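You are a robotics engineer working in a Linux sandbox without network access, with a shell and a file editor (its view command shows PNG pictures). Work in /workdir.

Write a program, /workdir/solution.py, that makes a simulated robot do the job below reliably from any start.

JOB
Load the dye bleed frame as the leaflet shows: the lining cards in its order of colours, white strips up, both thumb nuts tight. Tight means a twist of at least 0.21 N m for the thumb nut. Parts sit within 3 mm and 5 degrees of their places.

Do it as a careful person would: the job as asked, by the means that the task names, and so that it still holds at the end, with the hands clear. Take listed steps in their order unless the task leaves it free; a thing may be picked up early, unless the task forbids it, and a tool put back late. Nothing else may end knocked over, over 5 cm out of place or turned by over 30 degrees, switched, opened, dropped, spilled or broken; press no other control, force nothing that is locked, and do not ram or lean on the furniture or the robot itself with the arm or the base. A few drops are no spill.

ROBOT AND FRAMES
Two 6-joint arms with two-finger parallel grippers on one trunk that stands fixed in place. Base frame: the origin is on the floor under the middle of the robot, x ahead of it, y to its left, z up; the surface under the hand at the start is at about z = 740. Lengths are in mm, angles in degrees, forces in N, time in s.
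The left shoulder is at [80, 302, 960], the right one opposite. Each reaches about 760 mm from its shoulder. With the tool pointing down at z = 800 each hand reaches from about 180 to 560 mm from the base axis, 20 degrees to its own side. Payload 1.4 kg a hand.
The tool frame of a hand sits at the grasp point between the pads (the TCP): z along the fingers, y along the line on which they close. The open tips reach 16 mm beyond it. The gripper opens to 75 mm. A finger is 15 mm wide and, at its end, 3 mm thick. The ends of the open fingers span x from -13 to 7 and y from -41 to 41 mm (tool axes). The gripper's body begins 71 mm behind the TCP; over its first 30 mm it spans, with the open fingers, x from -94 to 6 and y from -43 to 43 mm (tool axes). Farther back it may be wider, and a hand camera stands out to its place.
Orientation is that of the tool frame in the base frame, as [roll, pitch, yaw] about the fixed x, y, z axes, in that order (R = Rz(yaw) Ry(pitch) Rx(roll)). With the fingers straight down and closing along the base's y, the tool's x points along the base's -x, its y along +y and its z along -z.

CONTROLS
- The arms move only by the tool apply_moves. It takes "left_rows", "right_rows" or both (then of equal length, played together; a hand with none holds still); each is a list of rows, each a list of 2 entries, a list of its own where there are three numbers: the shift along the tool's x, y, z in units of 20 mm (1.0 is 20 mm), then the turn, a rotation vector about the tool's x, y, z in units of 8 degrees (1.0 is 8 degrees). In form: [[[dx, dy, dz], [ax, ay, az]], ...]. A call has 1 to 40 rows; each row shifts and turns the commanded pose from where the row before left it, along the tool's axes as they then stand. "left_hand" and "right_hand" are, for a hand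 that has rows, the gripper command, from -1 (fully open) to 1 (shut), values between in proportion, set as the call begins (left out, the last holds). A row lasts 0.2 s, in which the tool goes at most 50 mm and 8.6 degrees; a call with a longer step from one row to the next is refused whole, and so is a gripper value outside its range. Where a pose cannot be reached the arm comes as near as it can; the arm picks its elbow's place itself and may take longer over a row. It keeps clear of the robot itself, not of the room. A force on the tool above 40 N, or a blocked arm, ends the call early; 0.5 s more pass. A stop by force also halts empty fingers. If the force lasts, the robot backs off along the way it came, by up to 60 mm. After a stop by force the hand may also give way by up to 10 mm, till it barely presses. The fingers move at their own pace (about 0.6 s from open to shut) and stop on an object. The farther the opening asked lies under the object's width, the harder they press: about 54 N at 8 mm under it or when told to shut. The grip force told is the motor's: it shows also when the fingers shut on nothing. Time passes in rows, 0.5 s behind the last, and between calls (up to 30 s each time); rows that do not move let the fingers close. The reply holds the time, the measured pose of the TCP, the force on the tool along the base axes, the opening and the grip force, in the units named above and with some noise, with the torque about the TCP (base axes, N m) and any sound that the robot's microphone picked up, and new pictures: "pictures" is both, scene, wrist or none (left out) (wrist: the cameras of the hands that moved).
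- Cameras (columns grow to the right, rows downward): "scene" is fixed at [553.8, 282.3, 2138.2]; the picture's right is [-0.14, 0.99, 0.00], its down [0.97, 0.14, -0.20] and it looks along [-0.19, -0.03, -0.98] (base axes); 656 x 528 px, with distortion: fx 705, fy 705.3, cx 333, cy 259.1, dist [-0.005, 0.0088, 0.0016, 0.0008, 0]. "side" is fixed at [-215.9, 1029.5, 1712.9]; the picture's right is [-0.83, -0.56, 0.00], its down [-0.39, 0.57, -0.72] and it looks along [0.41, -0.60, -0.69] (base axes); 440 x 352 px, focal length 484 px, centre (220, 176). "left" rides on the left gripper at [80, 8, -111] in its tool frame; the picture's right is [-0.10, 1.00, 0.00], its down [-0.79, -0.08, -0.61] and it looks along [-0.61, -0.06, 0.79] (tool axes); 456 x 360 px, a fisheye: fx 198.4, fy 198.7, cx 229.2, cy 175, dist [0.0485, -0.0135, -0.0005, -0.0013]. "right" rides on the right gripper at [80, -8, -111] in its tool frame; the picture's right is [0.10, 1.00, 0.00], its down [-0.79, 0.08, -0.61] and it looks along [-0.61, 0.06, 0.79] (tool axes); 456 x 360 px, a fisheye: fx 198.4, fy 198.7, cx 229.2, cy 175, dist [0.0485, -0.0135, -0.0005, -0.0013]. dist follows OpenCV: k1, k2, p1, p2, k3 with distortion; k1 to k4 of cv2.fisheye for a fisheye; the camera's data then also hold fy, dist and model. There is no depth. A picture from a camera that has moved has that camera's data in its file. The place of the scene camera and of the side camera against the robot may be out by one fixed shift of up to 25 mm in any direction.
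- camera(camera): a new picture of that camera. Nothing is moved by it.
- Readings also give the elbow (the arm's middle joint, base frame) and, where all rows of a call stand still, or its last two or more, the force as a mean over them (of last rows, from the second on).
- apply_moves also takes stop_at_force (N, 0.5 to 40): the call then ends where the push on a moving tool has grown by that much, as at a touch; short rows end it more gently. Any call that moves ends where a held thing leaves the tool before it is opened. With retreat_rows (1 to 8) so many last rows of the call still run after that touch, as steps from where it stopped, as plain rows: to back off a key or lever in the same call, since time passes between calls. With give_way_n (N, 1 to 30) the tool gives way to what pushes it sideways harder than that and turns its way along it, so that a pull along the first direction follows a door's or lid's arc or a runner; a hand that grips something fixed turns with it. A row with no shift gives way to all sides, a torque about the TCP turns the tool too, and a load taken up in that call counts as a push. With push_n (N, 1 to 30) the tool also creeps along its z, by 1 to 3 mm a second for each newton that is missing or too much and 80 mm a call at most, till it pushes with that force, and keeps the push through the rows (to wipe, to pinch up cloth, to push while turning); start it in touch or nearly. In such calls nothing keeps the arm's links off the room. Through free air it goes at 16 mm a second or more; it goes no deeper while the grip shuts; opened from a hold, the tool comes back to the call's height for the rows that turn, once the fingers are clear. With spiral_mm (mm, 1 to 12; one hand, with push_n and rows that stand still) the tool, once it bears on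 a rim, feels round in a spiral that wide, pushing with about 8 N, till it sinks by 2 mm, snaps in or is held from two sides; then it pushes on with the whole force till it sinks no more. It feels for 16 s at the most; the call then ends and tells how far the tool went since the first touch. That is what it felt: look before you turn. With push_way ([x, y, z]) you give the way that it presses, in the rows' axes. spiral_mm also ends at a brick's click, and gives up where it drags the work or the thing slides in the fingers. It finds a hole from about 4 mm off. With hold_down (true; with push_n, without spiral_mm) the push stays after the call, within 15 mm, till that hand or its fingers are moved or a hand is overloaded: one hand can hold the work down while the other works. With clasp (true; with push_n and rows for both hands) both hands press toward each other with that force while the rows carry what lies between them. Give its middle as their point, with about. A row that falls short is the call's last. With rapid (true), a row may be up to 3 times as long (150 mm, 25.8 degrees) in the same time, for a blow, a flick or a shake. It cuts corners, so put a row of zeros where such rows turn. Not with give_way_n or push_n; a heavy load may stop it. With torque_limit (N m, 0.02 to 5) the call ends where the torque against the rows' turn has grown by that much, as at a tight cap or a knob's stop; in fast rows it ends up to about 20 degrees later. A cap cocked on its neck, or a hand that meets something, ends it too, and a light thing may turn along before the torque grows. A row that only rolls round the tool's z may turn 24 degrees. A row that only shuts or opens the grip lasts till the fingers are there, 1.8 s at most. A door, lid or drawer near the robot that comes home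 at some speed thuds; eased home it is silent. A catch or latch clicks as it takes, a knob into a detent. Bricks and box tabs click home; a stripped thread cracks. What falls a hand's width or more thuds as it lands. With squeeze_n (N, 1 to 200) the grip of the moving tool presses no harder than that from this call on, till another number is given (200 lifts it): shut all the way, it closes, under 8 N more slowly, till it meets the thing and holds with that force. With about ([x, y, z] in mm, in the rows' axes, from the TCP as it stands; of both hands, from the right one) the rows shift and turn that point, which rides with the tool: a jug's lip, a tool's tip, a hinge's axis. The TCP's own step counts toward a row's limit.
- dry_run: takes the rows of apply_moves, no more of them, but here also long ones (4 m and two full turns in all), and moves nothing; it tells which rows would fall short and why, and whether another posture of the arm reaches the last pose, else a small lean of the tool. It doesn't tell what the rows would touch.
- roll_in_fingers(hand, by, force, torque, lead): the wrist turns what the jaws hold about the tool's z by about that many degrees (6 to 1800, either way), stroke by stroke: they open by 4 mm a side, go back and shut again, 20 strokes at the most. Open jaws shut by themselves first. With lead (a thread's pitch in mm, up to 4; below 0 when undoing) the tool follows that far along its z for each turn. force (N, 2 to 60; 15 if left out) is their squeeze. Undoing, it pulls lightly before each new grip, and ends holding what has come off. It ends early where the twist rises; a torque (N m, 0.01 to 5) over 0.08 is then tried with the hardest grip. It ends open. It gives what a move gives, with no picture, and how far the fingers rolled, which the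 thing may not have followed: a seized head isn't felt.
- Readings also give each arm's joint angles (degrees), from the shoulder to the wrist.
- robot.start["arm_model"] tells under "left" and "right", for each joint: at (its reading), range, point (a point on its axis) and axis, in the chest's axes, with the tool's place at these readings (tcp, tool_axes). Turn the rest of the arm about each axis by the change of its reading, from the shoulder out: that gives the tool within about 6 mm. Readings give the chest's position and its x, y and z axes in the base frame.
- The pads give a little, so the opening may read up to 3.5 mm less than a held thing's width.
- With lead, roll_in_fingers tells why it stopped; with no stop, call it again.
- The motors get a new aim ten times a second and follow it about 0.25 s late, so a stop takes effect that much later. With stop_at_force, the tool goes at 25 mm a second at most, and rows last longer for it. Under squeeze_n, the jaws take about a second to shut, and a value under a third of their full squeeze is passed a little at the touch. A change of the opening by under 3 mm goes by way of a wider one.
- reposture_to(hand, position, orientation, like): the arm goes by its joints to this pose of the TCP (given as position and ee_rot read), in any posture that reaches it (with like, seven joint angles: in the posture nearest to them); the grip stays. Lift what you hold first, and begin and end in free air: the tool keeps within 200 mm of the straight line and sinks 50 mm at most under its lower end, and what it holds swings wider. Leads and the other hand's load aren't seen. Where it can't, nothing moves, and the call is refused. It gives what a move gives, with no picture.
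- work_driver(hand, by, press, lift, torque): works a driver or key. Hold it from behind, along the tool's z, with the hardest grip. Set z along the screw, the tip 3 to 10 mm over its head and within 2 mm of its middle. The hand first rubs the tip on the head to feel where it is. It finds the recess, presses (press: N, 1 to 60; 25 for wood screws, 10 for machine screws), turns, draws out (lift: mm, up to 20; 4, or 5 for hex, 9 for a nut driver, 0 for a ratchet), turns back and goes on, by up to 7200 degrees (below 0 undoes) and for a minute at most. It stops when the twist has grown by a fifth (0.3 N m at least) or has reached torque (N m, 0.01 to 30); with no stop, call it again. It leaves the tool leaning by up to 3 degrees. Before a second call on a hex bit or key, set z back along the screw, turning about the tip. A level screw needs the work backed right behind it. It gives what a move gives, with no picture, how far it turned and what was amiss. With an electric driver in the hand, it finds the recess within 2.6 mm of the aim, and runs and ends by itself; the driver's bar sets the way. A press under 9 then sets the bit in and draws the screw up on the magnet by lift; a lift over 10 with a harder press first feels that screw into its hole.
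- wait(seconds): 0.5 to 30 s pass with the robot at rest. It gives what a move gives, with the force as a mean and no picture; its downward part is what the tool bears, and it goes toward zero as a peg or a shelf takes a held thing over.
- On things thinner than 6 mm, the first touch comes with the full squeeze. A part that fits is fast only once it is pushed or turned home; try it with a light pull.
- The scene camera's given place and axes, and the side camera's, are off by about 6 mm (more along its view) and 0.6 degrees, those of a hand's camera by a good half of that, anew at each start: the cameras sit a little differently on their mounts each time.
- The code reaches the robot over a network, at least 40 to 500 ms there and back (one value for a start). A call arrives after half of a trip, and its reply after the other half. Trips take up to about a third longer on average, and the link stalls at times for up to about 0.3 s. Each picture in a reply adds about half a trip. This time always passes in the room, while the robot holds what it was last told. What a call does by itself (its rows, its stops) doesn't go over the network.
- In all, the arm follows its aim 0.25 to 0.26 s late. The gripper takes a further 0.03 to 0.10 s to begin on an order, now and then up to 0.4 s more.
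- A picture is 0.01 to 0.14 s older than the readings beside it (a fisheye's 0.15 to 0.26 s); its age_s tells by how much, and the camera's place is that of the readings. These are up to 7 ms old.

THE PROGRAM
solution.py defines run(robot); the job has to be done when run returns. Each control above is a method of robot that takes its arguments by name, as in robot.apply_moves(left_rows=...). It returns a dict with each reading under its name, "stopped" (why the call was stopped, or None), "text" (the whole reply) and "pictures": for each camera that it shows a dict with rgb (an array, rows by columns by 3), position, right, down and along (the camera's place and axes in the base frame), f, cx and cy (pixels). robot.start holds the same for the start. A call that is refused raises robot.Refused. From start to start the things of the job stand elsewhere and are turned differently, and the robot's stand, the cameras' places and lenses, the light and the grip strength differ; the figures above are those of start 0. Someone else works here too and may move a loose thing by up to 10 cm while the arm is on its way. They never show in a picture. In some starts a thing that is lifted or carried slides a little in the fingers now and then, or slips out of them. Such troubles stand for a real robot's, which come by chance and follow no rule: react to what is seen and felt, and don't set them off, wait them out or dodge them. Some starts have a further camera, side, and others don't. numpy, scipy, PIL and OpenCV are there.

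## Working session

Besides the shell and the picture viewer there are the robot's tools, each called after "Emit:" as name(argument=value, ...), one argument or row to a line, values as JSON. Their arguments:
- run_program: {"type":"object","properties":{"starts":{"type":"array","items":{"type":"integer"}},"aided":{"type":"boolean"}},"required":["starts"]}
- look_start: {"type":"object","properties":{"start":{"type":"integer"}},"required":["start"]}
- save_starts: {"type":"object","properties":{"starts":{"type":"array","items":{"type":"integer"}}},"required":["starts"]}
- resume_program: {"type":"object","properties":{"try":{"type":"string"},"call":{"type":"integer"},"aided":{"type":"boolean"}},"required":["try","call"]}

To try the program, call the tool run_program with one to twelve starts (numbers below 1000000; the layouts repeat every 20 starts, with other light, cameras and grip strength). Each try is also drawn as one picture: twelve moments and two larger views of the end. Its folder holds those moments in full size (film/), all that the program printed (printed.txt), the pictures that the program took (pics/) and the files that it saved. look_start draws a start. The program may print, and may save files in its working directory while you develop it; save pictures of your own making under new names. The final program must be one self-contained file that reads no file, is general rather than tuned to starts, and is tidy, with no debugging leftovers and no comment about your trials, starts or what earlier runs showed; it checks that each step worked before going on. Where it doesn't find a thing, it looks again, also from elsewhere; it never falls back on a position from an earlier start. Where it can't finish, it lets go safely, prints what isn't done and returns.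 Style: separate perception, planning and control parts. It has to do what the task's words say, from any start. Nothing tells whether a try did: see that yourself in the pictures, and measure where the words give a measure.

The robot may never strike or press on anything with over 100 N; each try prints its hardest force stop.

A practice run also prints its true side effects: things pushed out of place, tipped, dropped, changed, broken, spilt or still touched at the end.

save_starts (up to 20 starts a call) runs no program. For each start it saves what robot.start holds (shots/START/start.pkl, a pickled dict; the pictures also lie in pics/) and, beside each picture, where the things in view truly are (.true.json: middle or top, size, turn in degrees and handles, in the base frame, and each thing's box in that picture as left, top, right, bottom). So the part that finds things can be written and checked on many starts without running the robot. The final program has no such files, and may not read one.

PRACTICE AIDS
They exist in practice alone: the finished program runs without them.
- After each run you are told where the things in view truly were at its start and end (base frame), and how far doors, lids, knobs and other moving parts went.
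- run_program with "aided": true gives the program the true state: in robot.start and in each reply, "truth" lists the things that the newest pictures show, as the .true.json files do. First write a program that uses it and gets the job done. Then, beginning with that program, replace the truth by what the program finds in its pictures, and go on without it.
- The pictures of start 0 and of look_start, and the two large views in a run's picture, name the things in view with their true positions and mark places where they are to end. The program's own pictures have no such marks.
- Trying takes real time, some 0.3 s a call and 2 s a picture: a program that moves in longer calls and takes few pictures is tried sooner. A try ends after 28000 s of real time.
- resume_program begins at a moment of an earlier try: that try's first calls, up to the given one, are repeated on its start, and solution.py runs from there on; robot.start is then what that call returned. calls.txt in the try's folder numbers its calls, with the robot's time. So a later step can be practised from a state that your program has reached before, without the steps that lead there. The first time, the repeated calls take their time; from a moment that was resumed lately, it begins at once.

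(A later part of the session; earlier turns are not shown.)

```bash
cd /workdir && cat src/60_control.py src/65_insertion.py
```

```text
# ======================================================================================
# Control: one arm, moved in true bench coordinates in spite of its joints' friction.
# ======================================================================================

ROW_SHIFT, ROW_TURN, MOST_ROWS = 20.0, 8.0, 40
STILL = [[0.0, 0.0, 0.0], [0.0, 0.0, 0.0]]
JOINT_SCATTER = np.array([0.07, 0.17, 0.22, 0.17, 0.12, 0.10])
JOINT_SETS = [np.array(moving) for moving in itertools.product([False, True], repeat=6) if any(moving)]


class Arm:
    """Keeps track of the commanded pose and learns how far each joint trails its command.
    `load` is the part in the fingers, with its pose in the tool frame."""

    def __init__(self, robot, side):
        self.robot, self.side = robot, side
        self.calibration = Calibration(side)
        self.lead_up = np.array([0.21, 0.66, 0.40, 0.22, 0.24, 0.25])
        self.lead_down = np.array([-0.21, -0.90, -0.58, -0.36, -0.24, -0.25])
        self.read(robot.start)
        self.aim, self.aim_known = forward(side, self.joints), True
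        self.load = None

    def read(self, reply):
        side = self.side
        pose = shift(*reply[side + "_position"])
        pose[:3, :3] = Rotation.from_euler("xyz", reply[side + "_ee_rot"], degrees=True).as_matrix()
        self.reply, self.joints = reply, inverse(side, pose)
        self.opening = reply[side + "_grip_width"]
        self.force = np.array(reply[side + "_contact_force"], float)
        self.moment = np.array(reply[side + "_moment"], float)

    @property
    def pose(self):
        return self.calibration.tool(self.joints)

    @property
    def load_shape(self):
        return self.load.kind.solids, self.pose @ self.load.pose

    def shapes(self):
        """Rough boxes around the arm and its hand."""
        joints = [mirrored(self.side, shift(*SHOULDER))[:3, 3], self.reply[self.side + "_elbow"],
                  apply(self.pose, WRIST_IN_TOOL - WRIST_LINK * UP)]
        link = [Block(90, 90, -45, 45)]
        return ([(link, shift(*point)) for ends in zip(joints, joints[1:]) for point in np.linspace(*ends, 5)]
                + [([Block(140, 90, -265, -140, x=-60), Block(215, 115, -140, 15)], self.pose)])

    def spheres(self):
        hand = hand_spheres(3 * round(self.opening / 3))
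        return np.vstack([hand, moved_spheres(self.load.pose, part_spheres(self.load.kind))]) if self.load else hand

    def is_parked(self):
        return np.abs(self.joints - PARKED).max() < 5

    def holds(self, kind):
        return -4 < self.opening - kind.width < 0.8

    def look(self):
        self.play([STILL], pictures="wrist")
        picture, mount = self.reply["pictures"][self.side], self.calibration.mount
        return View(picture, self.pose @ mount, hand_mask(picture, mount, self.opening))

    def watch_load(self, view, hidden_by=(), clear=False):
        """Checks how the load sits in the fingers. Only a `clear` view may refine what is known."""
        if not self.holds(self.load.kind):
            raise Trouble(f"the {self.load.kind.name} has left the fingers")
        steady, slid = fit_held(view, self.load.kind, self.load_shape[1], hidden_by)
        if slid or (clear and steady.support > LEAST_SUPPORT):
            self.load.pose = inv(self.pose) @ (slid or steady).pose

    def rows_to(self, joints):
        """Rows that take the commanded pose to these joint angles, rounded as the robot rounds."""
        goal, rows = forward(self.side, joints.clip(JOINT_LOW + 0.3, JOINT_HIGH - 0.3)), []
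        step = as_step(inv(self.aim) @ goal)
        for left in range(int(max(norm(step[:3]) / 48, norm(step[3:]) / 8.3)) + 1, 0, -1):
            step = as_step(inv(self.aim) @ goal) / left
            step = np.r_[step[:3].round(1), step[3:].round(2)]
            self.aim = self.aim @ motion(step)
            rows.append([(step[:3] / ROW_SHIFT).tolist(), (step[3:] / ROW_TURN).tolist()])
        return rows

    def play(self, rows, **options):
        for first in range(0, len(rows), MOST_ROWS):
            self.read(self.robot.apply_moves(**{self.side + "_rows": rows[first:first + MOST_ROWS]}, **options))
            if self.reply["stopped"]:
                self.aim, self.aim_known = forward(self.side, self.joints), False
                raise Trouble(f"the {self.side} arm was stopped: {self.reply['stopped']}")

    def take_aim(self):
        """After a stop, makes the commanded pose known again. The hand must be in free air."""
        self.aim, self.aim_known = forward(self.side, self.joints + self.lead(0)), True
        self.read(self.robot.reposture_to(
            hand=self.side, position=self.aim[:3, 3].tolist(),
            orientation=Rotation.from_matrix(self.aim[:3, :3]).as_euler("xyz", degrees=True).tolist()))

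    def lead(self, way):
        """By how much the command must lead joints that move up (1), down (-1) or stay (0)."""
        return (self.lead_up + self.lead_down) / 2 + way * (self.lead_up - self.lead_down) / 2

    def learn_lead(self, way):
        surprise = (inverse(self.side, self.aim) - self.joints - self.lead(way)).clip(-0.4, 0.4)
        surprise *= 0.12 * np.abs(way)
        self.lead_up += surprise * np.where(way > 0, 1.0, 0.4)
        self.lead_down += surprise * np.where(way < 0, 1.0, 0.4)

    def follow(self, path, in_touch=False):
        """Moves through joint angles, one row each."""
        rows, trailing, start = [], self.joints, self.joints
        for joints in path:
            trailing = trailing.clip(joints - 0.12, joints + 0.12)
            way = (joints - trailing) / 0.12
            rows += self.rows_to(joints + self.lead(way))
        self.play(rows)
        if self.aim_known and not in_touch:
            self.learn_lead(np.sign(way) * (way * (joints - start) > 1.5))

    def glide(self, goal, stride=8.0, in_touch=False):
        """Moves the tool straight to a pose, by `stride` mm a row."""
        self.follow([self.calibration.joints(pose) for pose in straight(self.pose, goal, stride)], in_touch)

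    def rise(self, height, stride=8.0):
        self.follow(np.linspace(self.joints, raised(self, self.joints, height), int(height / stride) + 2)[1:], True)

    def miss(self, goal, point):
        """What is left of the way to a pose: the shift of a point of the tool, and the turn."""
        return np.r_[apply(goal, point) - apply(self.pose, point), as_step(goal @ inv(self.pose))[3:]]

    def effects(self, point):
        return joint_effects(self.side, self.joints + self.calibration.offsets, apply(self.pose, point))

    def aiming_miss(self, goal, point, hover):
        """The miss that would be left if the shoulder alone lowered the point to the pose, and
        the joints' effects on it. Its third entry is the miss of the height of hovering."""
        effects, along_dip = self.effects(point), np.eye(6)
        along_dip[:2, 2] = -effects[:2, 1] / effects[2, 1]
        return along_dip @ self.miss(goal, point) + [0, 0, hover, 0, 0, 0], along_dip @ effects

    def settle(self, goal, point, tolerance, hover=0.0, tries=10):
        """Brings a point of the tool to where the pose has it, moving as few joints as will do."""
        for attempt in range(tries + 1):
            miss, effects = self.aiming_miss(goal, point, hover)
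            if within(miss / tolerance / (1 + 0.05 * attempt)):
                return True
            if attempt < tries:
                step = steadiest_step(effects / np.reshape(tolerance, (6, 1)), miss / tolerance)
                self.nudge(step)
        return False

    def nudge(self, step):
        goal = self.joints + step + self.lead(np.sign(step))
        self.play(self.rows_to((inverse(self.side, self.aim) + goal) / 2) + self.rows_to(goal))

    def dip(self, point, height):
        """Lowers a point of the tool to a height by the shoulder alone, which strays least."""
        step = np.zeros(6)
        step[1] = (BENCH + height - apply(self.pose, point)[2]) / self.effects(point)[2, 1]
        self.follow([self.joints + share * step for share in (0.25, 0.5, 0.75, 1.0)], in_touch=True)

    def open(self, opening):
        self.play([STILL] * 2, **{self.side + "_hand": float(np.clip(1 - 2 * opening / FULL_OPENING, -1, 1))})

    def let_go(self):
        kind, self.load = self.load.kind, None
        self.open(kind.width + 10)

    def shut(self, squeeze):
        self.play([STILL] * 9, squeeze_n=squeeze, **{self.side + "_hand": 1.0})


def straight(start, goal, stride):
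    shifted, turned = goal[:3, 3] - start[:3, 3], as_step(goal @ inv(start))[3:]
    count = int(max(norm(shifted) / stride, norm(turned) / min(7.0, stride / 2))) + 1
    return [shift(*(start[:3, 3] + share * shifted)) @ turn(*(share * turned)) @ shift(*-start[:3, 3]) @ start
            for share in np.arange(1, count + 1) / count]


def within(miss):
    """Whether a miss, in units of its tolerances, is small enough."""
    return max(norm(miss[:2]), abs(miss[2]), norm(miss[3:5]), abs(miss[5])) < 1


def steadiest_step(effects, miss):
    """The joint step that leaves the least miss, counting the scatter of every joint it moves."""
    scatter = np.square(effects * JOINT_SCATTER).sum(axis=0)
    best_cost, best = np.inf, None
    for moving in JOINT_SETS:
        step = np.zeros(6)
        used = effects[:, moving]
        step[moving] = np.linalg.solve(used.T @ used + 0.02 * np.eye(moving.sum()), used.T @ miss)
        cost = np.square(miss - effects @ step).sum() + scatter[moving].sum()
        if cost < best_cost:
            best_cost, best = cost, step
    return best



# ======================================================================================
# Control: leading a held part down to its seat, under the eye of the hand's camera.
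# ======================================================================================

FINE, LOOSE = np.array([0.55, 0.55, 2.0, 1.5, 1.5, 1.0]), np.array([1.0, 1.0, 1.5, 1.5, 1.5, 1.5])
HOVER = 3.0


class Insertion:
    """`deck` is the base's pose as the hand last saw it; heights are those of the part's underside
    over the base's foot. `bias` shifts the aim along the direction that the camera judges worst."""

    def __init__(self, world, arm, slot, placement, bias):
        self.world, self.arm, self.slot, self.placement = world, arm, slot, placement
        self.deck, self.bias, self.planned_grip = world.base.pose, bias, arm.load.pose
        self.clear_height = slot.gates[0].height + 6

    def tool(self, height):
        part = self.deck @ shift(*self.slot.seat[:2, 3], height) @ self.placement.attitude @ shift(x=self.bias)
        return part @ inv(self.arm.load.pose)

    def part(self):
        """The held part's pose on the base."""
        return inv(self.deck) @ self.arm.load_shape[1]

    def watch(self, doubt=5.0, clear=False):
        arm, view = self.arm, self.arm.look()
        if not arm.holds(self.slot.kind):
            raise Trouble(f"the {self.slot.kind.name} has left the fingers")
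        self.deck = self.world.locate_base(view, doubt, [arm.load_shape])
        if self.slot.kind is not PIN:
            arm.watch_load(view, self.world.posts(self.deck), clear)
        elif clear:
            arm.watch_load(view.against([(MOUTHS, self.deck)]), self.world.posts(self.deck), clear)

    def has_swung(self):
        return norm(as_step(inv(self.planned_grip) @ self.arm.load.pose)[3:]) > 9

    def lead_down(self):
        """Takes the part as far down as the fingers go; tells whether it got there."""
        return all(self.enter(gate) for gate in self.slot.gates) and (self.slot.kind is NUT or self.lower())

    def align(self, height):
        """Holds the part just over a height, so that a dip of the shoulder brings it there."""
        arm, failures = self.arm, 0
        arm.glide(self.tool(height + HOVER + 0.5), 5)
        for _ in range(5):
            self.watch()
            goal, point = self.tool(height), arm.load.pose[:3, 3]
            if failures > 1 or self.has_swung() or within(arm.aiming_miss(goal, point, HOVER)[0] / (1.4 * FINE)):
                break
            failures += not arm.settle(goal, point, FINE, HOVER)

    def enter(self, gate):
        arm = self.arm
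        slack = gate.across * np.sin(np.radians(tilt_of(self.placement.attitude)))
        self.align(gate.height + slack)
        if self.has_swung():
            return False
        arm.dip(arm.load.pose[:3, 3], height_of(self.deck) + gate.height + slack - 3.5)
        arm.glide(self.tool(gate.height - slack - 7), 1.5, in_touch=True)
        self.watch()
        excess = self.excess(gate)
        if self.slot.kind is PIN and excess > -2:
            arm.load.pose = arm.load.pose @ shift(z=-excess)
        at_release = self.slot.seat[2, 3] + self.placement.drop + slack - gate.height
        return excess < max(-2.0, at_release + 1.5) and not self.has_swung()

    def excess(self, gate):
        """How far the highest of the corners that must pass is still above the gate."""
        return apply(self.part(), gate.corners)[:, 2].max() - gate.height

    def lower(self):
        arm, slot = self.arm, self.slot
        height = slot.seat[2, 3] + (-1.0 if slot.kind is PIN else self.placement.drop)
        arm.glide(self.tool(height), 3, in_touch=True)
        for press in (0, 3):
            if self.part()[2, 3] > height + 3:
                arm.dip(arm.load.pose[:3, 3], height_of(self.deck) + height - press)
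        self.watch()
        leeway = {PIN: 9, TOP_PLATE: 14, WASHER: 10}.get(slot.kind, 5)
        return self.part()[2, 3] < height + leeway and not self.has_swung()

    def withdraw(self):
        self.arm.rise(max(5.0, self.clear_height + 8 - self.part()[2, 3]), 4)

    def release(self):
        clear = self.tool(self.clear_height)
        self.arm.let_go()
        self.arm.glide(clear, 6, in_touch=True)


# ======================================================================================
# Control: screwing a thumb nut down, with a look and a new grip before each stroke.
# ======================================================================================

RISING_TWIST, FIRM_TWIST, TIGHT_TWIST = 0.17, 0.30, 0.46
MOST_STROKES = 70


class Screwing:
    """`nut` is the nut's pose as the hand last saw it; a stroke turns it from `first` to `last`."""

    def __init__(self, world, arm, slot):
        self.world, self.arm, self.slot = world, arm, slot
        self.deck = world.base.pose
        self.nut = self.deck @ slot.seat @ shift(z=5)
        cost, (self.grip, self.first, self.last) = plan_stroke(arm, self.nut, world)
        if cost == np.inf:
            raise Trouble("the thumb nut cannot be turned where it is")

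    def tool(self, yaw, press=0.0):
        return self.nut @ shift(z=-press) @ turn(z=yaw) @ self.grip

    def swing(self, first, last, press=0.0):
        yaws = np.linspace(first, last, int(abs(last - first) / 7.5) + 2)[1:]
        self.arm.follow([self.arm.calibration.joints(self.tool(yaw, press)) for yaw in yaws], in_touch=True)

    def left_to_go(self):
        return (inv(self.deck @ self.slot.seat) @ self.nut)[2, 3]

    def watch(self, view, expected):
        found = fit_seated(view, NUT, expected, [(SHANKS, self.deck)])
        if found.support > 0.3:
            self.nut = shift(*(found.pose - self.deck)[:3, 3]) @ self.deck

    def descend(self):
        """Brings the open fingers from above the nut to its sides."""
        view = self.arm.look()
        self.deck = self.world.locate_base(view, 120)
        self.nut = self.deck @ self.slot.seat @ shift(z=5)
        self.watch(view, self.deck @ self.slot.seat)
        self.arm.glide(self.tool(self.first, -18), 6)
        self.arm.glide(self.tool(self.first), 5, in_touch=True)

    def take_hold(self):
        self.watch(self.arm.look(), self.nut @ shift(z=-2))
        self.arm.settle(self.tool(self.first), inv(self.grip)[:3, 3], LOOSE, tries=4)
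        self.arm.shut(HANDLING[NUT].squeeze)
        if not self.arm.holds(NUT):
            raise Trouble("the fingers missed the thumb nut")

    def stroke(self, twist):
        """Turns the nut clockwise, the more slowly the more it resists, and lets go.
        Gives the turn at the end, and whether the nut was firm there."""
        yaw, firm_for = self.first, 0.0
        while yaw > self.last and twist < TIGHT_TWIST and firm_for < 40:
            step = min(yaw - self.last, 2.5 if twist >= RISING_TWIST else 20.0 if self.left_to_go() < 4 else 100.0)
            self.swing(yaw, yaw - step, 2.0)
            yaw, twist = yaw - step, self.arm.moment[2]
            firm_for = (firm_for + min(step, 2.5)) * (twist >= FIRM_TWIST)
        eased = yaw + 2 * (twist > RISING_TWIST)
        self.swing(eased, eased)
        self.arm.open(opening_for(NUT))
        return yaw, twist >= TIGHT_TWIST or firm_for >= 40

    def tighten(self):
        """Goes on until the nut is firm in two strokes running."""
        was_firm = False
        for _ in range(MOST_STROKES):
            self.take_hold()
            yaw, is_firm = self.stroke(RISING_TWIST * was_firm)
            if was_firm and is_firm:
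                self.arm.rise(25)
                if self.left_to_go() > 6:
                    raise Trouble("the thumb nut jams above its seat")
                return
            was_firm = is_firm
            self.swing(yaw, self.first)
        raise Trouble("the thumb nut does not get tight")
```

```bash
cd /workdir && cat src/40_edges.py src/45_calibration.py; cat dev/trace.py
```

```text
# ======================================================================================
# Perception: pictures, and the fitting of outlines to their edges.
# ======================================================================================

EDGE_NOISE = 0.45
FAINTEST_EDGE = 0.03
LEAST_SUPPORT = 0.55


class View:
    """A picture with its camera's pose. `blind` marks the pixels that are to be ignored, `dark`
    those in which anything shows lighter than its background. A fixed camera's view may have an
    `earlier` picture to compare with."""

    def __init__(self, picture, pose, blind=None, earlier=None):
        self.picture, self.pose, self.earlier = picture, pose, earlier
        self.rgb = picture["rgb"]
        self.light = cv2.GaussianBlur((self.rgb.astype(np.float32) / 255) ** 2.2, (0, 0), 0.6)
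        self.dark = np.zeros(self.rgb.shape[:2], bool)
        self.blind = self.dark if blind is None else blind

    def tints(self):
        return tint_shares(self)

    def project(self, points):
        return project(self.picture, apply(inv(self.pose), points))

    def shows(self, pixels):
        rows, columns = self.blind.shape
        u, v = np.moveaxis(np.round(pixels).astype(int), -1, 0)
        inside = (u >= 3) & (u < columns - 3) & (v >= 3) & (v < rows - 3)
        return inside & ~self.blind[np.clip(v, 0, rows - 1), np.clip(u, 0, columns - 1)]

    def covered(self, shapes):
        """The pixels that some (solids, pose) pairs cover."""
        mask = np.zeros(self.blind.shape, np.uint8)
        for solids, pose in shapes:
            for solid in solids:
                pixels = self.project(apply(pose, solid.corners()))
                cv2.fillConvexPoly(mask, cv2.convexHull(np.round(pixels).astype(np.int32)), 1)
        return mask > 0

    def without(self, shapes):
        """The same view, blind to what the shapes hide."""
        view = copy.copy(self)
        view.blind = self.blind | self.covered(shapes)
        return view

    def against(self, holes):
        """The same view, knowing of some dark holes and blind to their rims."""
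        view = copy.copy(self)
        view.dark = self.covered(holes)
        view.blind = self.blind | (cv2.dilate(view.dark.astype(np.uint8), np.ones((5, 5), np.uint8)) > view.dark)
        return view

    def within(self, corners):
        """The same view, blind to what lies outside the convex hull of some points."""
        view, mask = copy.copy(self), np.zeros(self.blind.shape, np.uint8)
        cv2.fillConvexPoly(mask, cv2.convexHull(np.round(self.project(corners)).astype(np.int32)), 1)
        view.blind = self.blind | (cv2.dilate(mask, np.ones((7, 7), np.uint8)) == 0)
        return view

    def contrast(self, pixels, normals, offsets, tones):
        """The change of light across edges, sampled along their normals at the given offsets."""
        across = np.r_[offsets - 0.5, offsets + 0.5]
        values = sample(self.light, pixels[:, None] + across[None, :, None] * normals[:, None])
        inner, outer = np.split(values, 2, axis=1)
        size = norm(inner - outer, axis=2)
        right_way = (inner - outer).sum(axis=2) * tones[:, None] >= 0
        return size * right_way, np.sqrt((inner + outer).mean(axis=2).clip(0) + 0.04)

    def edges(self, pixels, normals, tones, radius):
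        """Where edges lie along each normal, and how strong they are (0 where there is none)."""
        offsets, (u, v) = np.arange(-radius - 0.5, radius + 0.51, 0.25), np.round(pixels).astype(int).T
        tones = np.where(self.dark[v, u], 1, tones)
        size, level = self.contrast(pixels, normals, offsets, tones)
        before, here, after = size[:, :-4], size[:, 2:-2], size[:, 4:]
        peak = (here >= size[:, 1:-3]) & (here > size[:, 3:-1]) & (before > 0) & (after > 0)
        refined = 0.25 * (after - before) / np.maximum(2 * here - before - after, 1e-6)
        strength = here / level[:, 2:-2]
        return offsets[2:-2] + refined.clip(-0.3, 0.3), strength * (peak & (strength > FAINTEST_EDGE))


def camera_pose(picture):
    return np.vstack([np.column_stack([picture[name] for name in ("right", "down", "along", "position")]), [0, 0, 0, 1]])


def project(picture, points):
    """Pixels of points that are given in the camera's axes."""
    x, y, z = np.moveaxis(points, -1, 0)
    k = picture.get("dist", np.zeros(5))
    if picture.get("model") == "fisheye":
        radius = np.hypot(x, y) + 1e-9
        angle = np.minimum(np.arctan2(radius, z), 1.4)
        scale = angle * np.polyval([k[3], k[2], k[1], k[0], 1.0], angle ** 2) / radius
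        x, y = x * scale, y * scale
    else:
        x, y = x / np.maximum(z, 1.0), y / np.maximum(z, 1.0)
        square = np.minimum(x * x + y * y, 2.0)
        scale = np.polyval([k[4], k[1], k[0], 1.0], square)
        x, y = (x * scale + 2 * k[2] * x * y + k[3] * (square + 2 * x * x),
                y * scale + k[2] * (square + 2 * y * y) + 2 * k[3] * x * y)
    return np.stack([picture["f"] * x + picture["cx"], picture.get("fy", picture["f"]) * y + picture["cy"]], -1)


def sample(image, pixels, interpolation=cv2.INTER_CUBIC):
    return cv2.remap(image, pixels.astype(np.float32), None, interpolation, borderMode=cv2.BORDER_REPLICATE)


def hand_mask(picture, mount, opening):
    """The pixels of a hand camera's picture that show the hand itself, or nothing."""
    mask = np.zeros(picture["rgb"].shape[:2], np.uint8)
    finger = np.vstack([FINGER_OUTLINE, FINGER_ROOT]) + [0, opening / 2, 0]
    for sign in (1, -1):
        corners = project(picture, apply(inv(mount), finger * [1, sign, 1]))
        cv2.fillPoly(mask, [np.round(corners).astype(np.int32)], 1)
    mask[int(project(picture, apply(inv(mount), [0, 0, -52]))[1]):] = 1
    rows, columns = np.indices(mask.shape)
    mask[np.hypot(columns - picture["cx"], rows - picture["cy"]) > 1.1 * picture["f"]] = 1
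    return cv2.dilate(mask, np.ones((7, 7), np.uint8)) > 0


def visible_outline(view, solids, pose, others=()):
    """The outline of the solids without what they, other (solids, pose) pairs or the hand hide."""
    eye = apply(inv(pose), view.pose[:3, 3])
    outline = np.vstack([solid.outline(eye) for solid in solids])
    outline = outline[view.shows(view.project(apply(pose, outline[:, :3])))]
    for group, place, margin in [(solids, pose, -0.3)] + [(*other, 1.2) for other in others]:
        into = inv(place) @ pose
        points, viewer = apply(into, outline[:, :3]), apply(into, eye)
        hidden = np.zeros(len(outline), bool)
        for solid in group:
            hidden |= hides(solid, viewer, points, margin)
        outline = outline[~hidden]
    return outline


def in_picture(view, outline, pose):
    """Pixels of an outline, and the normals that point out of the solid."""
    pixels = view.project(apply(pose, outline[:, :3]))
    along = unit(view.project(apply(pose, outline[:, :3] + 0.1 * outline[:, 3:6])) - pixels)
    return pixels, np.c_[-along[:, 1], along[:, 0]]


def search(view, solids, pose, ranges, others=(), pivot=ORIGIN):
    """The pose, among all combinations of six ranges of steps, whose outline meets most edges."""
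    outline = visible_outline(view, solids, pose, others)
    if len(outline) < 6:
        return pose
    outline = outline[::1 + len(outline) // 150]
    _, normals = in_picture(view, outline, pose)
    smooth = cv2.GaussianBlur(np.sqrt(view.light), (0, 0), 0.9)
    slopes = [cv2.Sobel(smooth, cv2.CV_32F, *order, scale=1 / 8) for order in ((1, 0), (0, 1))]
    shifts = np.array(list(itertools.product(*ranges[:3])), float)
    best_score, best = -np.inf, pose
    for turns in itertools.product(*ranges[3:]):
        turned = motion(np.r_[ORIGIN, turns], pivot)
        pixels = view.project(apply(pose, apply(turned, outline[:, :3])[None] + shifts[:, None]))
        du, dv = (sample(slope, pixels, cv2.INTER_LINEAR) for slope in slopes)
        across = du * normals[:, :1] + dv * normals[:, 1:]
        along = du * normals[:, 1:] - dv * normals[:, :1]
        size = norm(across, axis=2) * (across.sum(axis=2) * outline[:, 6] <= 0)
        size = (size - norm(along, axis=2)).clip(0)
        scores = (size / (size + 0.04) * view.shows(pixels)).mean(axis=1)
        if scores.max() > best_score:
            best_score, best = scores.max(), pose @ shift(*shifts[scores.argmax()]) @ turned
    return best


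class Fit:
    """A fitted pose, the share of the outline that has an edge, the evidence that speaks for it
    (clear edges less missing ones), and the edges' information."""

    def __init__(self, pose, support=0.0, evidence=0.0, information=None):
        self.pose, self.support, self.evidence, self.information = pose, support, evidence, information


def fit(view, solids, pose, spread, others=(), expected=None, radii=(3.0, 2.0, 1.25, 1.25), pivot=ORIGIN):
    """Moves the outline onto the picture's edges; `spread` ties its six freedoms to `expected`."""
    expected = pose if expected is None else expected
    stiffness = np.diag(1 / np.square(np.asarray(spread, float)))
    for radius in radii:
        outline = visible_outline(view, solids, pose, others)
        if len(outline) < 6:
            return Fit(pose)
        pixels, normals = in_picture(view, outline, pose)
        effects = np.column_stack([
            ((view.project(apply(pose @ motion(step, pivot), outline[:, :3])) - pixels) * normals).sum(axis=1)
            for step in 0.01 * np.eye(6)]) / 0.01
        offsets, strengths = view.edges(pixels, normals, outline[:, 6], radius)
        strayed, change, rows = as_step(inv(expected) @ pose, pivot), np.zeros(6), np.arange(len(outline))
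        for scale in radius * np.array([0.7, 0.5, 0.35, 0.35]):
            misses = offsets - (effects @ change)[:, None]
            chosen = (np.sqrt(strengths) * np.exp(-(misses / radius) ** 2)).argmax(axis=1)
            miss, strength = misses[rows, chosen], strengths[rows, chosen]
            weights = strength / (strength + 0.04) / (1 + (miss / scale) ** 2) ** 2 / EDGE_NOISE ** 2
            information = effects.T @ (weights[:, None] * effects)
            change = np.linalg.solve(information + stiffness,
                                     effects.T @ (weights * offsets[rows, chosen]) - stiffness @ strayed)
        pose = pose @ motion(change, pivot)
    met, clarity = (strength > 0) & (np.abs(miss) < 0.7), strength / (strength + 0.04) * np.exp(-(miss / 0.8) ** 2)
    return Fit(pose, met.mean(), np.sum(clarity - 0.3), information)


class Fingers:
    """The outline of both fingers at some opening."""

    planes = None

    def __init__(self, opening):
        corners = FINGER_OUTLINE + [0, opening / 2, 0]
        one = np.vstack([line(start, end, -1, trim=0.8) for start, end in zip(corners[:-1], corners[1:])])
        self.edges = np.vstack([one, reversed_outline(one * [1, -1, 1, 1, -1, 1, 1])])

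    def outline(self, eye):
        return self.edges


def measure_mount(picture, side, opening):
    """The hand camera's true pose in the tool frame, from where it sees the fingers."""
    view, fingers = View(picture, np.eye(4)), [Fingers(opening)]
    nominal = inv(camera_mount(side))
    start = search(view, fingers, nominal, [span(9), span(9), span(5, 5), [0], [0], [0]])
    found = fit(view, fingers, start, [4, 4, 4, 0.3, 0.3, 0.3], expected=nominal, radii=(5, 4, 3, 2, 1.25, 1.25))
    return inv(found.pose), found.support


# ======================================================================================
# Perception: the arm's own errors, from things of known shape that lie still on the bench.
# ======================================================================================

JOINT_PLAY = np.array([0.2, 0.1, 0.1, 0.15, 0.25, 0.15])


class Calibration:
    """By how much an arm's joint readings are off, and where its camera truly sits."""

    def __init__(self, side):
        self.side, self.done = side, False
        self.offsets, self.mount = np.zeros(6), camera_mount(side)
        self.mount_steps, self.sightings = [], []

    def tool(self, joints):
        return forward(self.side, joints + self.offsets)

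    def joints(self, pose):
        return inverse(self.side, pose) - self.offsets

    def finger_mount(self):
        step = np.median(self.mount_steps, axis=0) if self.mount_steps else np.zeros(6)
        return camera_mount(self.side) @ motion(step)

    def see_fingers(self, picture, opening):
        mount, support = measure_mount(picture, self.side, opening)
        if support > LEAST_SUPPORT:
            self.mount_steps.append(as_step(inv(camera_mount(self.side)) @ mount))
        if not self.sightings:
            self.mount = self.finger_mount()

    def add(self, thing, joints, view, found):
        """Notes a fit of a thing, weighted by its edges and by the play of the joints."""
        effects = joint_effects(self.side, joints + self.offsets, found.pose[:3, 3])
        effects = np.kron(np.eye(2), found.pose[:3, :3].T) @ effects * JOINT_PLAY
        covariance = (inv(found.information + 1e-3 * np.eye(6)) + effects @ effects.T
                      + np.diag([0.3, 0.3, 0.4, 0.1, 0.1, 0.1]) ** 2)
        self.sightings.append((thing, joints, inv(view.pose) @ found.pose, np.linalg.cholesky(inv(covariance)).T))

    def solve(self, expected, doubt):
        """Updates the errors, given the things' rough poses; gives their poses and each look's misfit."""
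        spread = np.r_[[1.5] * 6, 0.25, 0.25, 0.3, 0.15, 0.15, 0.15, [doubt, doubt, doubt / 5] * len(expected)]
        by_fingers = self.finger_mount()

        def unpack(x):
            poses = {thing: pose @ shift(*step[:2]) @ turn(z=step[2])
                     for (thing, pose), step in zip(expected.items(), x[12:].reshape(-1, 3))}
            return x[:6], turn(*x[9:12]) @ by_fingers @ shift(*x[6:9]), poses

        def misfits(x):
            offsets, mount, poses = unpack(x)
            return np.concatenate([x / spread] + [
                weight @ as_step(inv(forward(self.side, joints + offsets) @ mount @ seen) @ poses[thing])
                for thing, joints, seen, weight in self.sightings])

        result = least_squares(misfits, np.zeros(len(spread)), loss="soft_l1", f_scale=2.0, x_scale=spread, max_nfev=60)
        self.offsets, self.mount, poses = unpack(result.x)
        return poses, norm(result.fun[len(spread):].reshape(-1, 6), axis=1)

    def refine(self, expected, doubt):
        """Solves for the errors without the looks that disagree; gives the poses of the things seen."""
        while True:
            poses, misfits = self.solve({thing: expected[thing] for thing, *_ in self.sightings}, doubt)
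            if misfits.max() < 8 or len(misfits) < 3:
                return poses
            del self.sightings[misfits.argmax()]


def camera_error(view, seen, known):
    """The change of a fixed camera's pose that takes things from where it saw them to where they are."""
    before, after = (np.vstack([apply(poses[thing], thing.kind.solids[0].corners()) for thing in known])
                     for poses in (seen, known))

    def misfits(step):
        pixels = project(view.picture, apply(inv(view.pose @ motion(step)), after))
        return np.r_[(pixels - view.project(before)).ravel() / 2, step / [15, 15, 15, 0.6, 0.6, 0.6]]

    return motion(least_squares(misfits, np.zeros(6), loss="soft_l1").x)




# ---- development tracing
import time,traceback,pickle,os
np.set_printoptions(precision=2,suppress=True,linewidth=220)
OUT=open('out.txt','w');CLOCK=[0,0];JOB=[None];NP=[0];LAST=[None]
def say(*a): print('%6.1f #%d'%tuple(CLOCK),*a,file=OUT,flush=True)
def keep(view,items,tag,others=()):
    s=2;im=cv2.resize(view.rgb[:,:,::-1],None,fx=s,fy=s,interpolation=cv2.INTER_CUBIC)
    for solids,pose in items:
        o=visible_outline(view,solids,pose,[x for x in list(items)+list(others) if x[1] is not pose])
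        for (u,v) in view.project(apply(pose,o[:,:3])): cv2.circle(im,(int(((u+.5)*s-.5)*4),int(((v+.5)*s-.5)*4)),2,(0,0,255),-1,cv2.LINE_AA,2)
    NP[0]+=1;n='v%03d_%s.jpg'%(NP[0],tag.replace(' ','')[:12]);cv2.imwrite(n,im[:520] if im.shape[0]<800 else im);return n[:4]
def wrapf(owner,name,after=None,before=None):
    f=owner[name] if isinstance(owner,dict) else getattr(owner,name)
    def g(*a,**k):
        if before: before(*a,**k)
        r=f(*a,**k)
        if after: after(r,*a,**k)
        return r
    if isinstance(owner,dict): owner[name]=g
    else: setattr(owner,name,g)
G=globals()
def _read(r,s,reply):
    CLOCK[0]=max(CLOCK[0],reply['t']);CLOCK[1]+=reply is not s.robot.start
    t=reply.get('text','');i=t.find('chest axes');t=t[t.find(']]',i)+2:].strip() if i>=0 else ''
    t=' '.join(l for l in t.split('\n') if 'picture' not in l and l.strip())
    if t and reply is not s.robot.start: say('  TEXT',t[:200])
    if norm(s.force)>22: say('  FORCE',s.force)
    if CLOCK[0]>4500: raise Stop()
wrapf(Arm,'read',_read)
VIEWS=[]
def _look(r,s): LAST[0]=r;VIEWS.append((CLOCK[1],s.side,r.picture,r.pose,s.calibration.mount,s.opening,s.joints,s.reply.get('truth')))
wrapf(Arm,'look',_look)
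FITS=[];QUIET=[0]
wrapf(World,'spot',before=lambda *a:QUIET.__setitem__(0,1),after=lambda r,w,v,k,h:(QUIET.__setitem__(0,0),v.rgb.shape[0]<400 and say('  seek',k.name,[t.pose[:2,3] for t in r],keep(v,[t.shape for t in r],'seek'))))
wrapf(World,'add_from_frame',before=lambda *a:QUIET.__setitem__(0,1),after=lambda r,w,v,d,k:(QUIET.__setitem__(0,0),say('  from frame',k.name,w.lacking(k),keep(v,[t.shape for t in w.loose[-1:]],'frame'))))
wrapf(World,'is_filled',lambda r,*a:r or say('  NOT FILLED'))
def _fit(tag):
    def after(r,view,kind,pose,*a,**k):
        if view.rgb.shape[0]>400 or QUIET[0]: return
        others=list([x for x in a if isinstance(x,(list,tuple))][0])
        if tag=='held':
            if r[1]: say('    SLID from sup %.2f ev %.0f'%(r[0].support,r[0].evidence))
            r=r[1] or r[0]
        say('   ',tag,kind.name,as_step(inv(pose)@r.pose),'sup %.2f ev %.0f z %.1f'%(r.support,r.evidence,height_of(r.pose)),keep(view,[(kind.solids,r.pose)],tag+kind.name,others))
        FITS.append((NP[0],tag,len(VIEWS)-1,kind.name,pose,r.pose,[(([k_ for k_,v in KINDS.items() if v.solids is s]+['shanks'])[0],p) for s,p in others]))
    return after
KINDS={k.name:k for k in [BASE,PIN,FALLEN_PIN,PIN_BY_ENDS,PLATE,TOP_PLATE,WASHER,NUT,TRAY,PIN_TRAY,LEAFLET,RAIL]+list(CARDS.values())}
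for n in('fit_level','fit_held','fit_seated'): wrapf(G,n,_fit(n[4:]))
wrapf(World,'sight',lambda r,w,view,thing,rough:say('sight',thing.kind.name,*((as_step(inv(thing.pose)@r.pose),'%.2f'%r.support) if r else ['NONE']),keep(view,[(thing.kind.solids,r.pose if r else thing.pose)],'sight',w.shapes_near(thing))))
wrapf(Calibration,'solve',lambda r,c,*a:say('  cal',c.side,c.offsets,'misfit %.1f'%r[1].max(),as_step(inv(camera_mount(c.side))@c.mount),len(c.mount_steps)))
wrapf(G,'camera_error',lambda r,*a:say('scene error',as_step(r)))
wrapf(World,'survey',lambda r,w,v:say('survey',[(t.kind.name[:5],)+tuple(int(x) for x in t.pose[:3,3]-[0,0,740]) for t in w.fixtures+w.loose if t.kind is not PIN],keep(v,w.shapes(),'survey')))
wrapf(G,'read_leaflet',lambda r,v,p:say('leaflet',r,keep(v,[(LEAFLET.solids,p)],'leaflet')))
wrapf(Job,'fill',before=lambda j,s:(say('=== FILL',len(j.world.built),s.kind.name),os.path.exists('snap%02d.pkl'%len(j.world.built)) or snapshot(j)))
wrapf(Job,'pick_up',before=lambda j,a,t,o:say('pick',a.side,t.kind.name,t.pose[:3,3]))
wrapf(Job,'put_down',before=lambda j,a,p=():say('PUT down',a.side,len(p)))
wrapf(Job,'slide',before=lambda j,a,*p:say('DRAW',a.side))
wrapf(Job,'retrieve',before=lambda *a:say('RETRIEVE'));wrapf(Job,'lift_out',before=lambda *a:say('LIFT OUT'));wrapf(Job,'tighten',before=lambda *a:say('TIGHTEN'))
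wrapf(G,'plan_stroke',lambda r,*a:say('  stroke cost %.1f lean %.0f'%(r[0],180-tilt_of(r[1][0])),r[1][1:]))
wrapf(Insertion,'enter',before=lambda c,g:say(' enter',g.height,'tilt %.0f drop %.1f lean %.0f'%(tilt_of(c.placement.attitude),c.placement.drop,180-tilt_of(c.arm.load.pose))),after=lambda r,c,g:say('  passed' if r else '  CAUGHT',g.height,c.slot.kind.name))
wrapf(Insertion,'lower',lambda r,c:r or say('  NOT DOWN'))
def truth_of(c):
    T=c.arm.reply.get('truth') or [];T=T['things'] if isinstance(T,dict) else T
    b=[t for t in T if t['name']=='frame base']
    if not b: return ''
    b=b[0];yaw=yaw_of(c.deck)+wrap(b['yaw']-yaw_of(c.deck),180);B=lying(*b['centre'][:2],yaw);k=c.slot.kind
    mine=apply(c.part(),[0,0,k.face/2]);t=[(apply(inv(B),t['centre']),t) for t in T if k.name.split()[-1] in t['name'] and (k is TOP_PLATE)==('top' in t['name'])]
    if not t: return 'T none'
    p,t=min(t,key=lambda x:norm(x[0]-mine));return 'T-est %s tilt %s/%.0f'%((p-mine).round(1),t['tilt'],tilt_of(c.part()))+('' if k.is_round else ' dyaw %.1f'%wrap(t['yaw']-yaw-yaw_of(c.part()),180))
wrapf(Insertion,'watch',lambda r,c,*a,**k:say('      at',(c.part()[:3,3]-[*c.slot.seat[:2,3],0]).round(1),truth_of(c)))
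def _shut(r,a,q): say('  shut %.1f'%a.opening,'tips',apply(a.pose,fingertips(a.opening))[:,2]-BENCH,a.force)
wrapf(Arm,'shut',_shut)
wrapf(Arm,'settle',lambda r,a,goal,point,tol,hover=0,**k:say('    settle',r,a.aiming_miss(goal,point,hover)[0]))
wrapf(Insertion,'excess',lambda r,c,g:say('  excess %.1f'%r,c.arm.force))
wrapf(Arm,'let_go',before=lambda a:say('  let go at',as_step(inv(JOB[0].world.base.pose)@a.load_shape[1]),a.force))
TW=[]
wrapf(Screwing,'swing',lambda r,s,a,b,press=0:press and TW.append('%.2f'%s.arm.moment[2]))
wrapf(Screwing,'stroke',lambda r,s,t:(say('   twist left %.1f turned %.0f'%(s.left_to_go(),s.first-r[0]),r[1],' '.join(TW)),TW.clear()))
_Tinit=Trouble.__init__
NT=[0]
def _ti(s,*a):
    _Tinit(s,*a);say('!!! TROUBLE',*a);NT[0]+=1
    if NT[0]>MAXT: raise Stop()
MAXT=9
Trouble.__init__=_ti
def snapshot(j):
    w=j.world;T=lambda t:(t.kind.name,t.pose,t.at_home)
    pickle.dump(dict(call=CLOCK[1],arms=[dict(aim=a.aim,lead_up=a.lead_up,lead_down=a.lead_down,cal={k:v for k,v in a.calibration.__dict__.items() if k!='sightings'}) for a in j.arms],err=j.scene_error,
        outline=w.outline,leaflet=T(w.leaflet),fixtures=[T(t) for t in w.fixtures],loose=[T(t) for t in w.loose],built=[(k.name,s) for k,s in w.built]),open('snap%02d.pkl'%len(w.built),'wb'))
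def restore(j,path):
    d=pickle.load(open(path,'rb'));w=j.world;T=lambda t:Thing(KINDS[t[0]],t[1],at_home=t[2] if len(t)>2 else t[0] in('pin','washer'))
    for a,s in zip(j.arms,d['arms']): a.calibration.__dict__.update(s.pop('cal'));a.__dict__.update(s)
    j.scene_error=d['err'];w.outline=d['outline'];w.leaflet=T(d['leaflet']);w.fixtures=[T(t) for t in d['fixtures']];w.loose=[T(t) for t in d['loose']];w.built=[(KINDS[k],s) for k,s in d['built']];CLOCK[1]=d['call']
    j.scene=True;j.read_order=lambda:list(CARDS)
    full=assembly;n=len(w.built);fill=j.fill;j.fill=lambda s,c=[0]:None if [x.seat.tolist() for x in full(list(CARDS))].index(s.seat.tolist())<n else fill(s)
class Stop(Exception): pass
def run(robot):
    j=Job(robot);JOB[0]=j
    if RESUME: restore(j,RESUME)
    cam=robot.camera
    def _stop(j,s):
        if len(j.world.built)>=LIMIT:
            for t in j.drawn: j.persist(j.push_back,t)
            raise Stop()
    wrapf(Job,'fill',before=_stop);wrapf(Job,'survey',lambda *a:CLOCK.__setitem__(1,CLOCK[1]+1))
    try: j.run()
    except Stop: pass
    except Exception: say(traceback.format_exc())
    say('END built',len(j.world.built),'cpu %.0f'%time.process_time())
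    pickle.dump((VIEWS,FITS),open('views.pkl','wb'))
    print('\n'*1500)
```

```bash
cd /workdir && ls runs | tail -30 && for s in 2000 2001 2002; do echo "##### $s"; grep "FILL\|CAUGHT\|NOT DOWN\|SLID\|TROUBLE\|FORCE\|TEXT\|PUT\|RETRIEVE\|DROP\|true pins\|pick" runs/025_start$s/out.txt | cut -c1-220 | head -40; done
```

```text
020_start1014
020_start1015
020_start1017
020_start1018
022_start1
022_start12
022_start13
022_start16
022_start19
022_start3
022_start4
022_start5
022_start6
022_start7
022_start8
022_start9
023_start9
024_start9
025_start2000
025_start2001
025_start2002
025_start2003
025_start2004
025_start2005
025_start2008
025_start2010
025_start2011
025_start2014
025_start2018
025_start2019
##### 2000
  67.5 #24 === FILL 0 pin
  67.5 #24 pick left pin [318.92 247.83 744.  ]
  86.6 #36 DROP at [334.82 258.83 786.93]
  90.3 #38 !!! TROUBLE dropped on purpose
  96.7 #41    true pins [([373.0, 254.0, 745.0], -94.0, 90)] est [([373.0, 256.0, 740.0], 176, 0)]
  96.7 #42 === FILL 0 pin
 109.5 #45   NOT FILLED
 113.1 #47   NOT FILLED
 118.9 #49   NOT FILLED
 118.9 #49 pick left fallen pin [372.54 255.64 740.  ]
 173.3 #89   CAUGHT 18.0 pin
 193.8 #106   NOT FILLED
 202.5 #109   NOT FILLED
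 211.9 #113   NOT FILLED
 211.9 #113 !!! TROUBLE the pin does not sit right
 217.3 #115    true pins [([442.0, 316.0, 763.0], -141.0, 90)] est [([442.0, 316.0, 758.0], 129, 0)]
 217.3 #116 === FILL 0 pin
 229.5 #119   NOT FILLED
 233.1 #121   NOT FILLED
 239.1 #123   NOT FILLED
 239.1 #123 pick left fallen pin [441.61 315.52 758.  ]
 263.4 #139 !!! TROUBLE the base is not where it was
 270.2 #141    true pins [([73.0, 525.0, 995.0], -24.0, 65)] est [([329.0, 239.0, 758.0], 86, 0)]
 270.2 #142 === FILL 0 pin
 313.5 #176 !!! TROUBLE the base is not where it was
 320.3 #178    true pins [([73.0, 525.0, 994.0], -23.0, 65)] est [([329.0, 239.0, 758.0], 86, 0)]
 320.3 #179 === FILL 0 pin
 368.2 #216   CAUGHT 18.0 pin
 416.2 #264   CAUGHT 18.0 pin
 419.4 #267     SLID from sup 0.80 ev 14
 445.1 #293 !!! TROUBLE the base is not where it was
 451.9 #295    true pins [([72.0, 524.0, 993.0], -23.0, 65)] est [([329.0, 239.0, 758.0], 86, 0)]
 451.9 #296 === FILL 0 pin
 487.9 #322 !!! TROUBLE the base is not where it was
 494.7 #324    true pins [([75.0, 526.0, 993.0], -23.0, 65)] est [([329.0, 239.0, 758.0], 86, 0)]
 494.7 #325 === FILL 0 pin
 510.1 #329 !!! TROUBLE the base is not where it was
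 517.0 #331    true pins [([73.0, 524.0, 994.0], -23.0, 65)] est [([329.0, 239.0, 758.0], 86, 0)]
 517.0 #332 === FILL 0 pin
 541.8 #345 !!! TROUBLE the base is not where it was
##### 2001
  65.3 #24 === FILL 0 pin
  65.3 #24 pick left pin [416.95 237.37 744.  ]
  86.0 #37 DROP at [476.96 293.53 787.45]
  89.8 #39 !!! TROUBLE dropped on purpose
  96.5 #42    true pins [([473.0, 308.0, 756.0], -100.0, 66)] est [([458.0, 302.0, 752.0], 151, 23)]
  96.5 #43 === FILL 0 pin
 109.4 #46   NOT FILLED
 113.1 #48   NOT FILLED
 119.1 #50   NOT FILLED
 119.1 #50 pick left fallen pin [457.69 301.98 751.57]
 127.5 #55 !!! TROUBLE the fallen pin is not where it was
 135.3 #58    true pins [([473.0, 308.0, 756.0], -100.0, 66)] est [([425.0, 226.0, 758.0], 85, 0)]
 135.3 #59 === FILL 0 pin
 148.6 #62   NOT FILLED
 152.4 #64   NOT FILLED
 158.5 #66   NOT FILLED
 158.5 #66 pick left fallen pin [425.05 226.05 758.  ]
 163.8 #69 !!! TROUBLE the fallen pin is not where it was
 175.1 #72    true pins [([473.0, 308.0, 756.0], -100.0, 66)] est []
 175.1 #73 === FILL 0 pin
 188.6 #76   NOT FILLED
 192.6 #78   NOT FILLED
 198.6 #80   NOT FILLED
 198.6 #80 RETRIEVE
 208.9 #84 !!! TROUBLE the fallen pin is not where it was
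 215.7 #86    true pins [([473.0, 308.0, 756.0], -100.0, 66)] est []
 215.7 #87 === FILL 0 pin
 228.0 #90   NOT FILLED
 232.0 #92   NOT FILLED
 237.9 #94   NOT FILLED
 237.9 #94 RETRIEVE
 279.2 #110 !!! TROUBLE the fallen pin is not where it was
 283.6 #112    true pins [([473.0, 308.0, 756.0], -100.0, 66)] est []
 283.6 #113 === FILL 0 pin
 296.4 #116   NOT FILLED
 300.2 #118   NOT FILLED
 306.2 #120   NOT FILLED
 306.2 #120 RETRIEVE
 321.4 #125 !!! TROUBLE the fallen pin is not where it was
 325.8 #127    true pins [([473.0, 308.0, 756.0], -100.0, 66)] est []
##### 2002
  69.9 #24 === FILL 0 pin
  69.9 #24 pick left pin [338.89 290.28 744.  ]
  89.9 #36 DROP at [380.21 295.23 785.21]
  94.0 #38 !!! TROUBLE dropped on purpose
 100.7 #41    true pins [] est []
 100.7 #42 === FILL 0 pin
 114.8 #45   NOT FILLED
 118.9 #47   NOT FILLED
 125.1 #49   NOT FILLED
 125.1 #49 RETRIEVE
 173.9 #67 pick left fallen pin [501.32 -97.36 744.  ]
 173.9 #67 !!! TROUBLE the fallen pin cannot be gripped
 181.7 #69    true pins [] est []
 181.7 #70 === FILL 0 pin
 195.3 #73   NOT FILLED
 199.4 #75   NOT FILLED
 205.7 #77   NOT FILLED
 205.7 #77 RETRIEVE
 223.6 #82 !!! TROUBLE the fallen pin is not where it was
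 230.7 #84    true pins [] est []
 230.7 #85 === FILL 0 pin
 243.9 #88   NOT FILLED
 247.9 #90   NOT FILLED
 254.1 #92   NOT FILLED
 254.1 #92 RETRIEVE
 258.2 #94 pick left fallen pin [536.21 234.13 740.  ]
 258.2 #94 !!! TROUBLE the fallen pin cannot be gripped
 267.8 #96    true pins [] est []
 267.8 #97 === FILL 0 pin
 280.7 #100   NOT FILLED
 284.8 #102   NOT FILLED
 291.2 #104   NOT FILLED
 291.2 #104 RETRIEVE
 295.2 #106 pick left fallen pin [537.23 234.26 740.  ]
 295.2 #106 !!! TROUBLE the fallen pin cannot be gripped
 304.6 #108    true pins [] est []
 304.6 #109 === FILL 0 pin
 317.9 #112   NOT FILLED
 321.9 #114   NOT FILLED
 328.4 #116   NOT FILLED
```

```bash
cd /workdir && sed -n '/118.9 #49 pick/,/211.9 #113 !!!/p' runs/025_start2000/out.txt | cut -c1-200 | head -90
```

```text
 118.9 #49 pick left fallen pin [372.54 255.64 740.  ]
 124.7 #52     level fallen pin [ 0.31  4.24 -1.4   0.   -0.23  3.16] sup 0.75 ev 13 z -1.4 v024
 124.7 #52     level fallen pin [ 0.45  0.61 -1.59  0.   -0.24  2.89] sup 0.78 ev 13 z -1.6 v025
 127.1 #54     level fallen pin [-2.89 -1.65 -2.51 -0.01 -0.28 -2.67] sup 0.68 ev 7 z -2.5 v026
 129.3 #56     settle True [ 1.   -0.16 -0.87 -0.27  0.65  0.23]
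 133.2 #58   shut 8.6 tips [-0.83 -0.87  1.84  1.8 ] [-1.6  0.6  2.2]
 135.5 #60     held fallen pin [-0.83 -0.17 -0.73 -0.   -0.52  0.35] sup 0.95 ev 8 z 20.8 v027
 142.8 #62     level base [ 4.15 -1.5  -1.62  0.04 -0.79  0.11] sup 0.99 ev 125 z -1.6 v028
 142.8 #62     held pin [-0.06  0.16  0.01  0.12  0.01 -0.  ] sup 0.92 ev 6 z 49.9 v029
 142.8 #62       at [-3.1  0.7 51.1] T-est [0.8 2.2 1.9] tilt 179/1
 142.8 #62  enter 18.0 tilt 0 drop 0.5 lean 76
 145.4 #64     level base [-0.01  0.13 -2.57  0.09 -0.87  0.13] sup 0.99 ev 144 z -2.6 v030
 145.4 #64       at [-3.2  0.6 37.8] T-est [0.6 1.9 2.2] tilt 179/0
 155.1 #74     settle False [  7.04  -3.4  -22.87  -1.01  -0.56  -1.23]
 155.9 #75     level base [ 0.23 -0.15 -2.89  0.05 -0.82 -0.02] sup 1.00 ev 138 z -2.9 v031
 155.9 #75       at [-5.7  1.6 44.5] T-est [1.  1.9 2.5] tilt 178/1
 165.6 #85     settle False [  6.88  -4.07 -19.4   -0.26  -0.71  -0.72]
 166.4 #86     level base [ 0.11 -0.59 -2.86  0.1  -0.85  0.07] sup 0.97 ev 134 z -2.9 v032
 166.4 #86       at [-4.   1.1 40.4] T-est [0.4 2.  2.6] tilt 179/1
 173.3 #89     level base [-0.11  0.74 -3.75  0.11 -0.8  -0.08] sup 0.99 ev 140 z -3.8 v033
 173.3 #89       at [-3.9  1.  40. ] T-est [0.8 2.1 2. ] tilt 178/2
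 173.3 #89   excess 22.0 [-0.8 -0.1  4.7]
 173.3 #89   CAUGHT 18.0 pin
 178.3 #92     level base [-1.57 -0.   -2.21  0.11 -0.36 -0.22] sup 0.95 ev 92 z -2.2 v034
 178.3 #92     held pin [-1.08  2.    0.01  2.    0.68 -0.  ] sup 0.00 ev 0 z 47.6 v035
 178.3 #92       at [ 3.   0.3 49.5] T-est [ 1.7  1.  24.5] tilt 179/0
 178.3 #92  enter 18.0 tilt 0 drop 0.5 lean 76
 180.9 #94     level base [ 0.39 -2.29 -2.84 -0.   -0.36  0.44] sup 0.96 ev 139 z -2.8 v036
 180.9 #94       at [-1.5  1.6 20.5] T-est [ 1.6  1.8 24.5] tilt 179/1
 182.1 #95     settle True [ 0.14 -0.26  0.41  0.86  0.25 -0.26]
 182.8 #96     level base [ 0.25 -0.05 -2.84 -0.08 -0.38  0.14] sup 0.95 ev 130 z -2.8 v037
 182.8 #96       at [-1.7 -0.2 20.7] T-est [ 1.9  1.7 24.3] tilt 179/1
 186.2 #99     level base [-0.62  1.93 -2.79  0.06 -0.37 -0.34] sup 0.95 ev 150 z -2.8 v038
 186.2 #99       at [-1.6 -0.   8.5] T-est [ 1.   1.3 24.5] tilt 179/1
 186.2 #99   excess -9.5 [-1.2  0.8  1.2]
 186.2 #99   passed 18.0 pin
 190.7 #103     level base [ 0.97 -2.1  -4.02  0.13 -0.52  0.21] sup 0.96 ev 151 z -4.0 v039
 190.7 #103       at [-3.5  0.4 11.2] T-est [ 1.3  2.1 23.8] tilt 177/2
 190.7 #103   let go at [  23.37   35.4     7.52   -1.18   -1.77 -105.34] [-2.4 -0.6  5.3]
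 193.8 #106     level base [ 0.01  0.24 -2.75  0.12 -0.44 -0.01] sup 0.98 ev 135 z -2.8 v040
 193.8 #106     seated pin [ 0.17  0.96 -2.01 -0.21 -1.07 -0.  ] sup 0.34 ev -1 z -0.5 v041
 193.8 #106   NOT FILLED
 202.5 #109     level base [-2.65  0.76 -0.24  0.05 -0.01  0.02] sup 0.93 ev 168 z -0.2 v042
 202.5 #109     seated pin [ 0.57 -0.32 -1.04 -2.66  0.4  -0.01] sup 0.37 ev -4 z 2.8 v043
 202.5 #109   NOT FILLED
 206.1 #111     level base [ 0.53 -1.14 -1.3  -0.01 -0.07 -0.09] sup 0.97 ev 219 z -1.3 v044
 206.1 #111     seated pin [ 0.76  0.36 -1.76 -0.85 -2.83  0.01] sup 0.78 ev 12 z 1.0 v045
 211.9 #113     level base [-1.45  4.19 -1.85  0.42  0.19 -0.29] sup 0.89 ev 165 z -1.9 v046
 211.9 #113     seated pin [ 1.21 -0.92 -2.17  0.09 -0.02 -0.  ] sup 0.30 ev -6 z 0.1 v047
 211.9 #113   NOT FILLED
 211.9 #113 !!! TROUBLE the pin does not sit right
```

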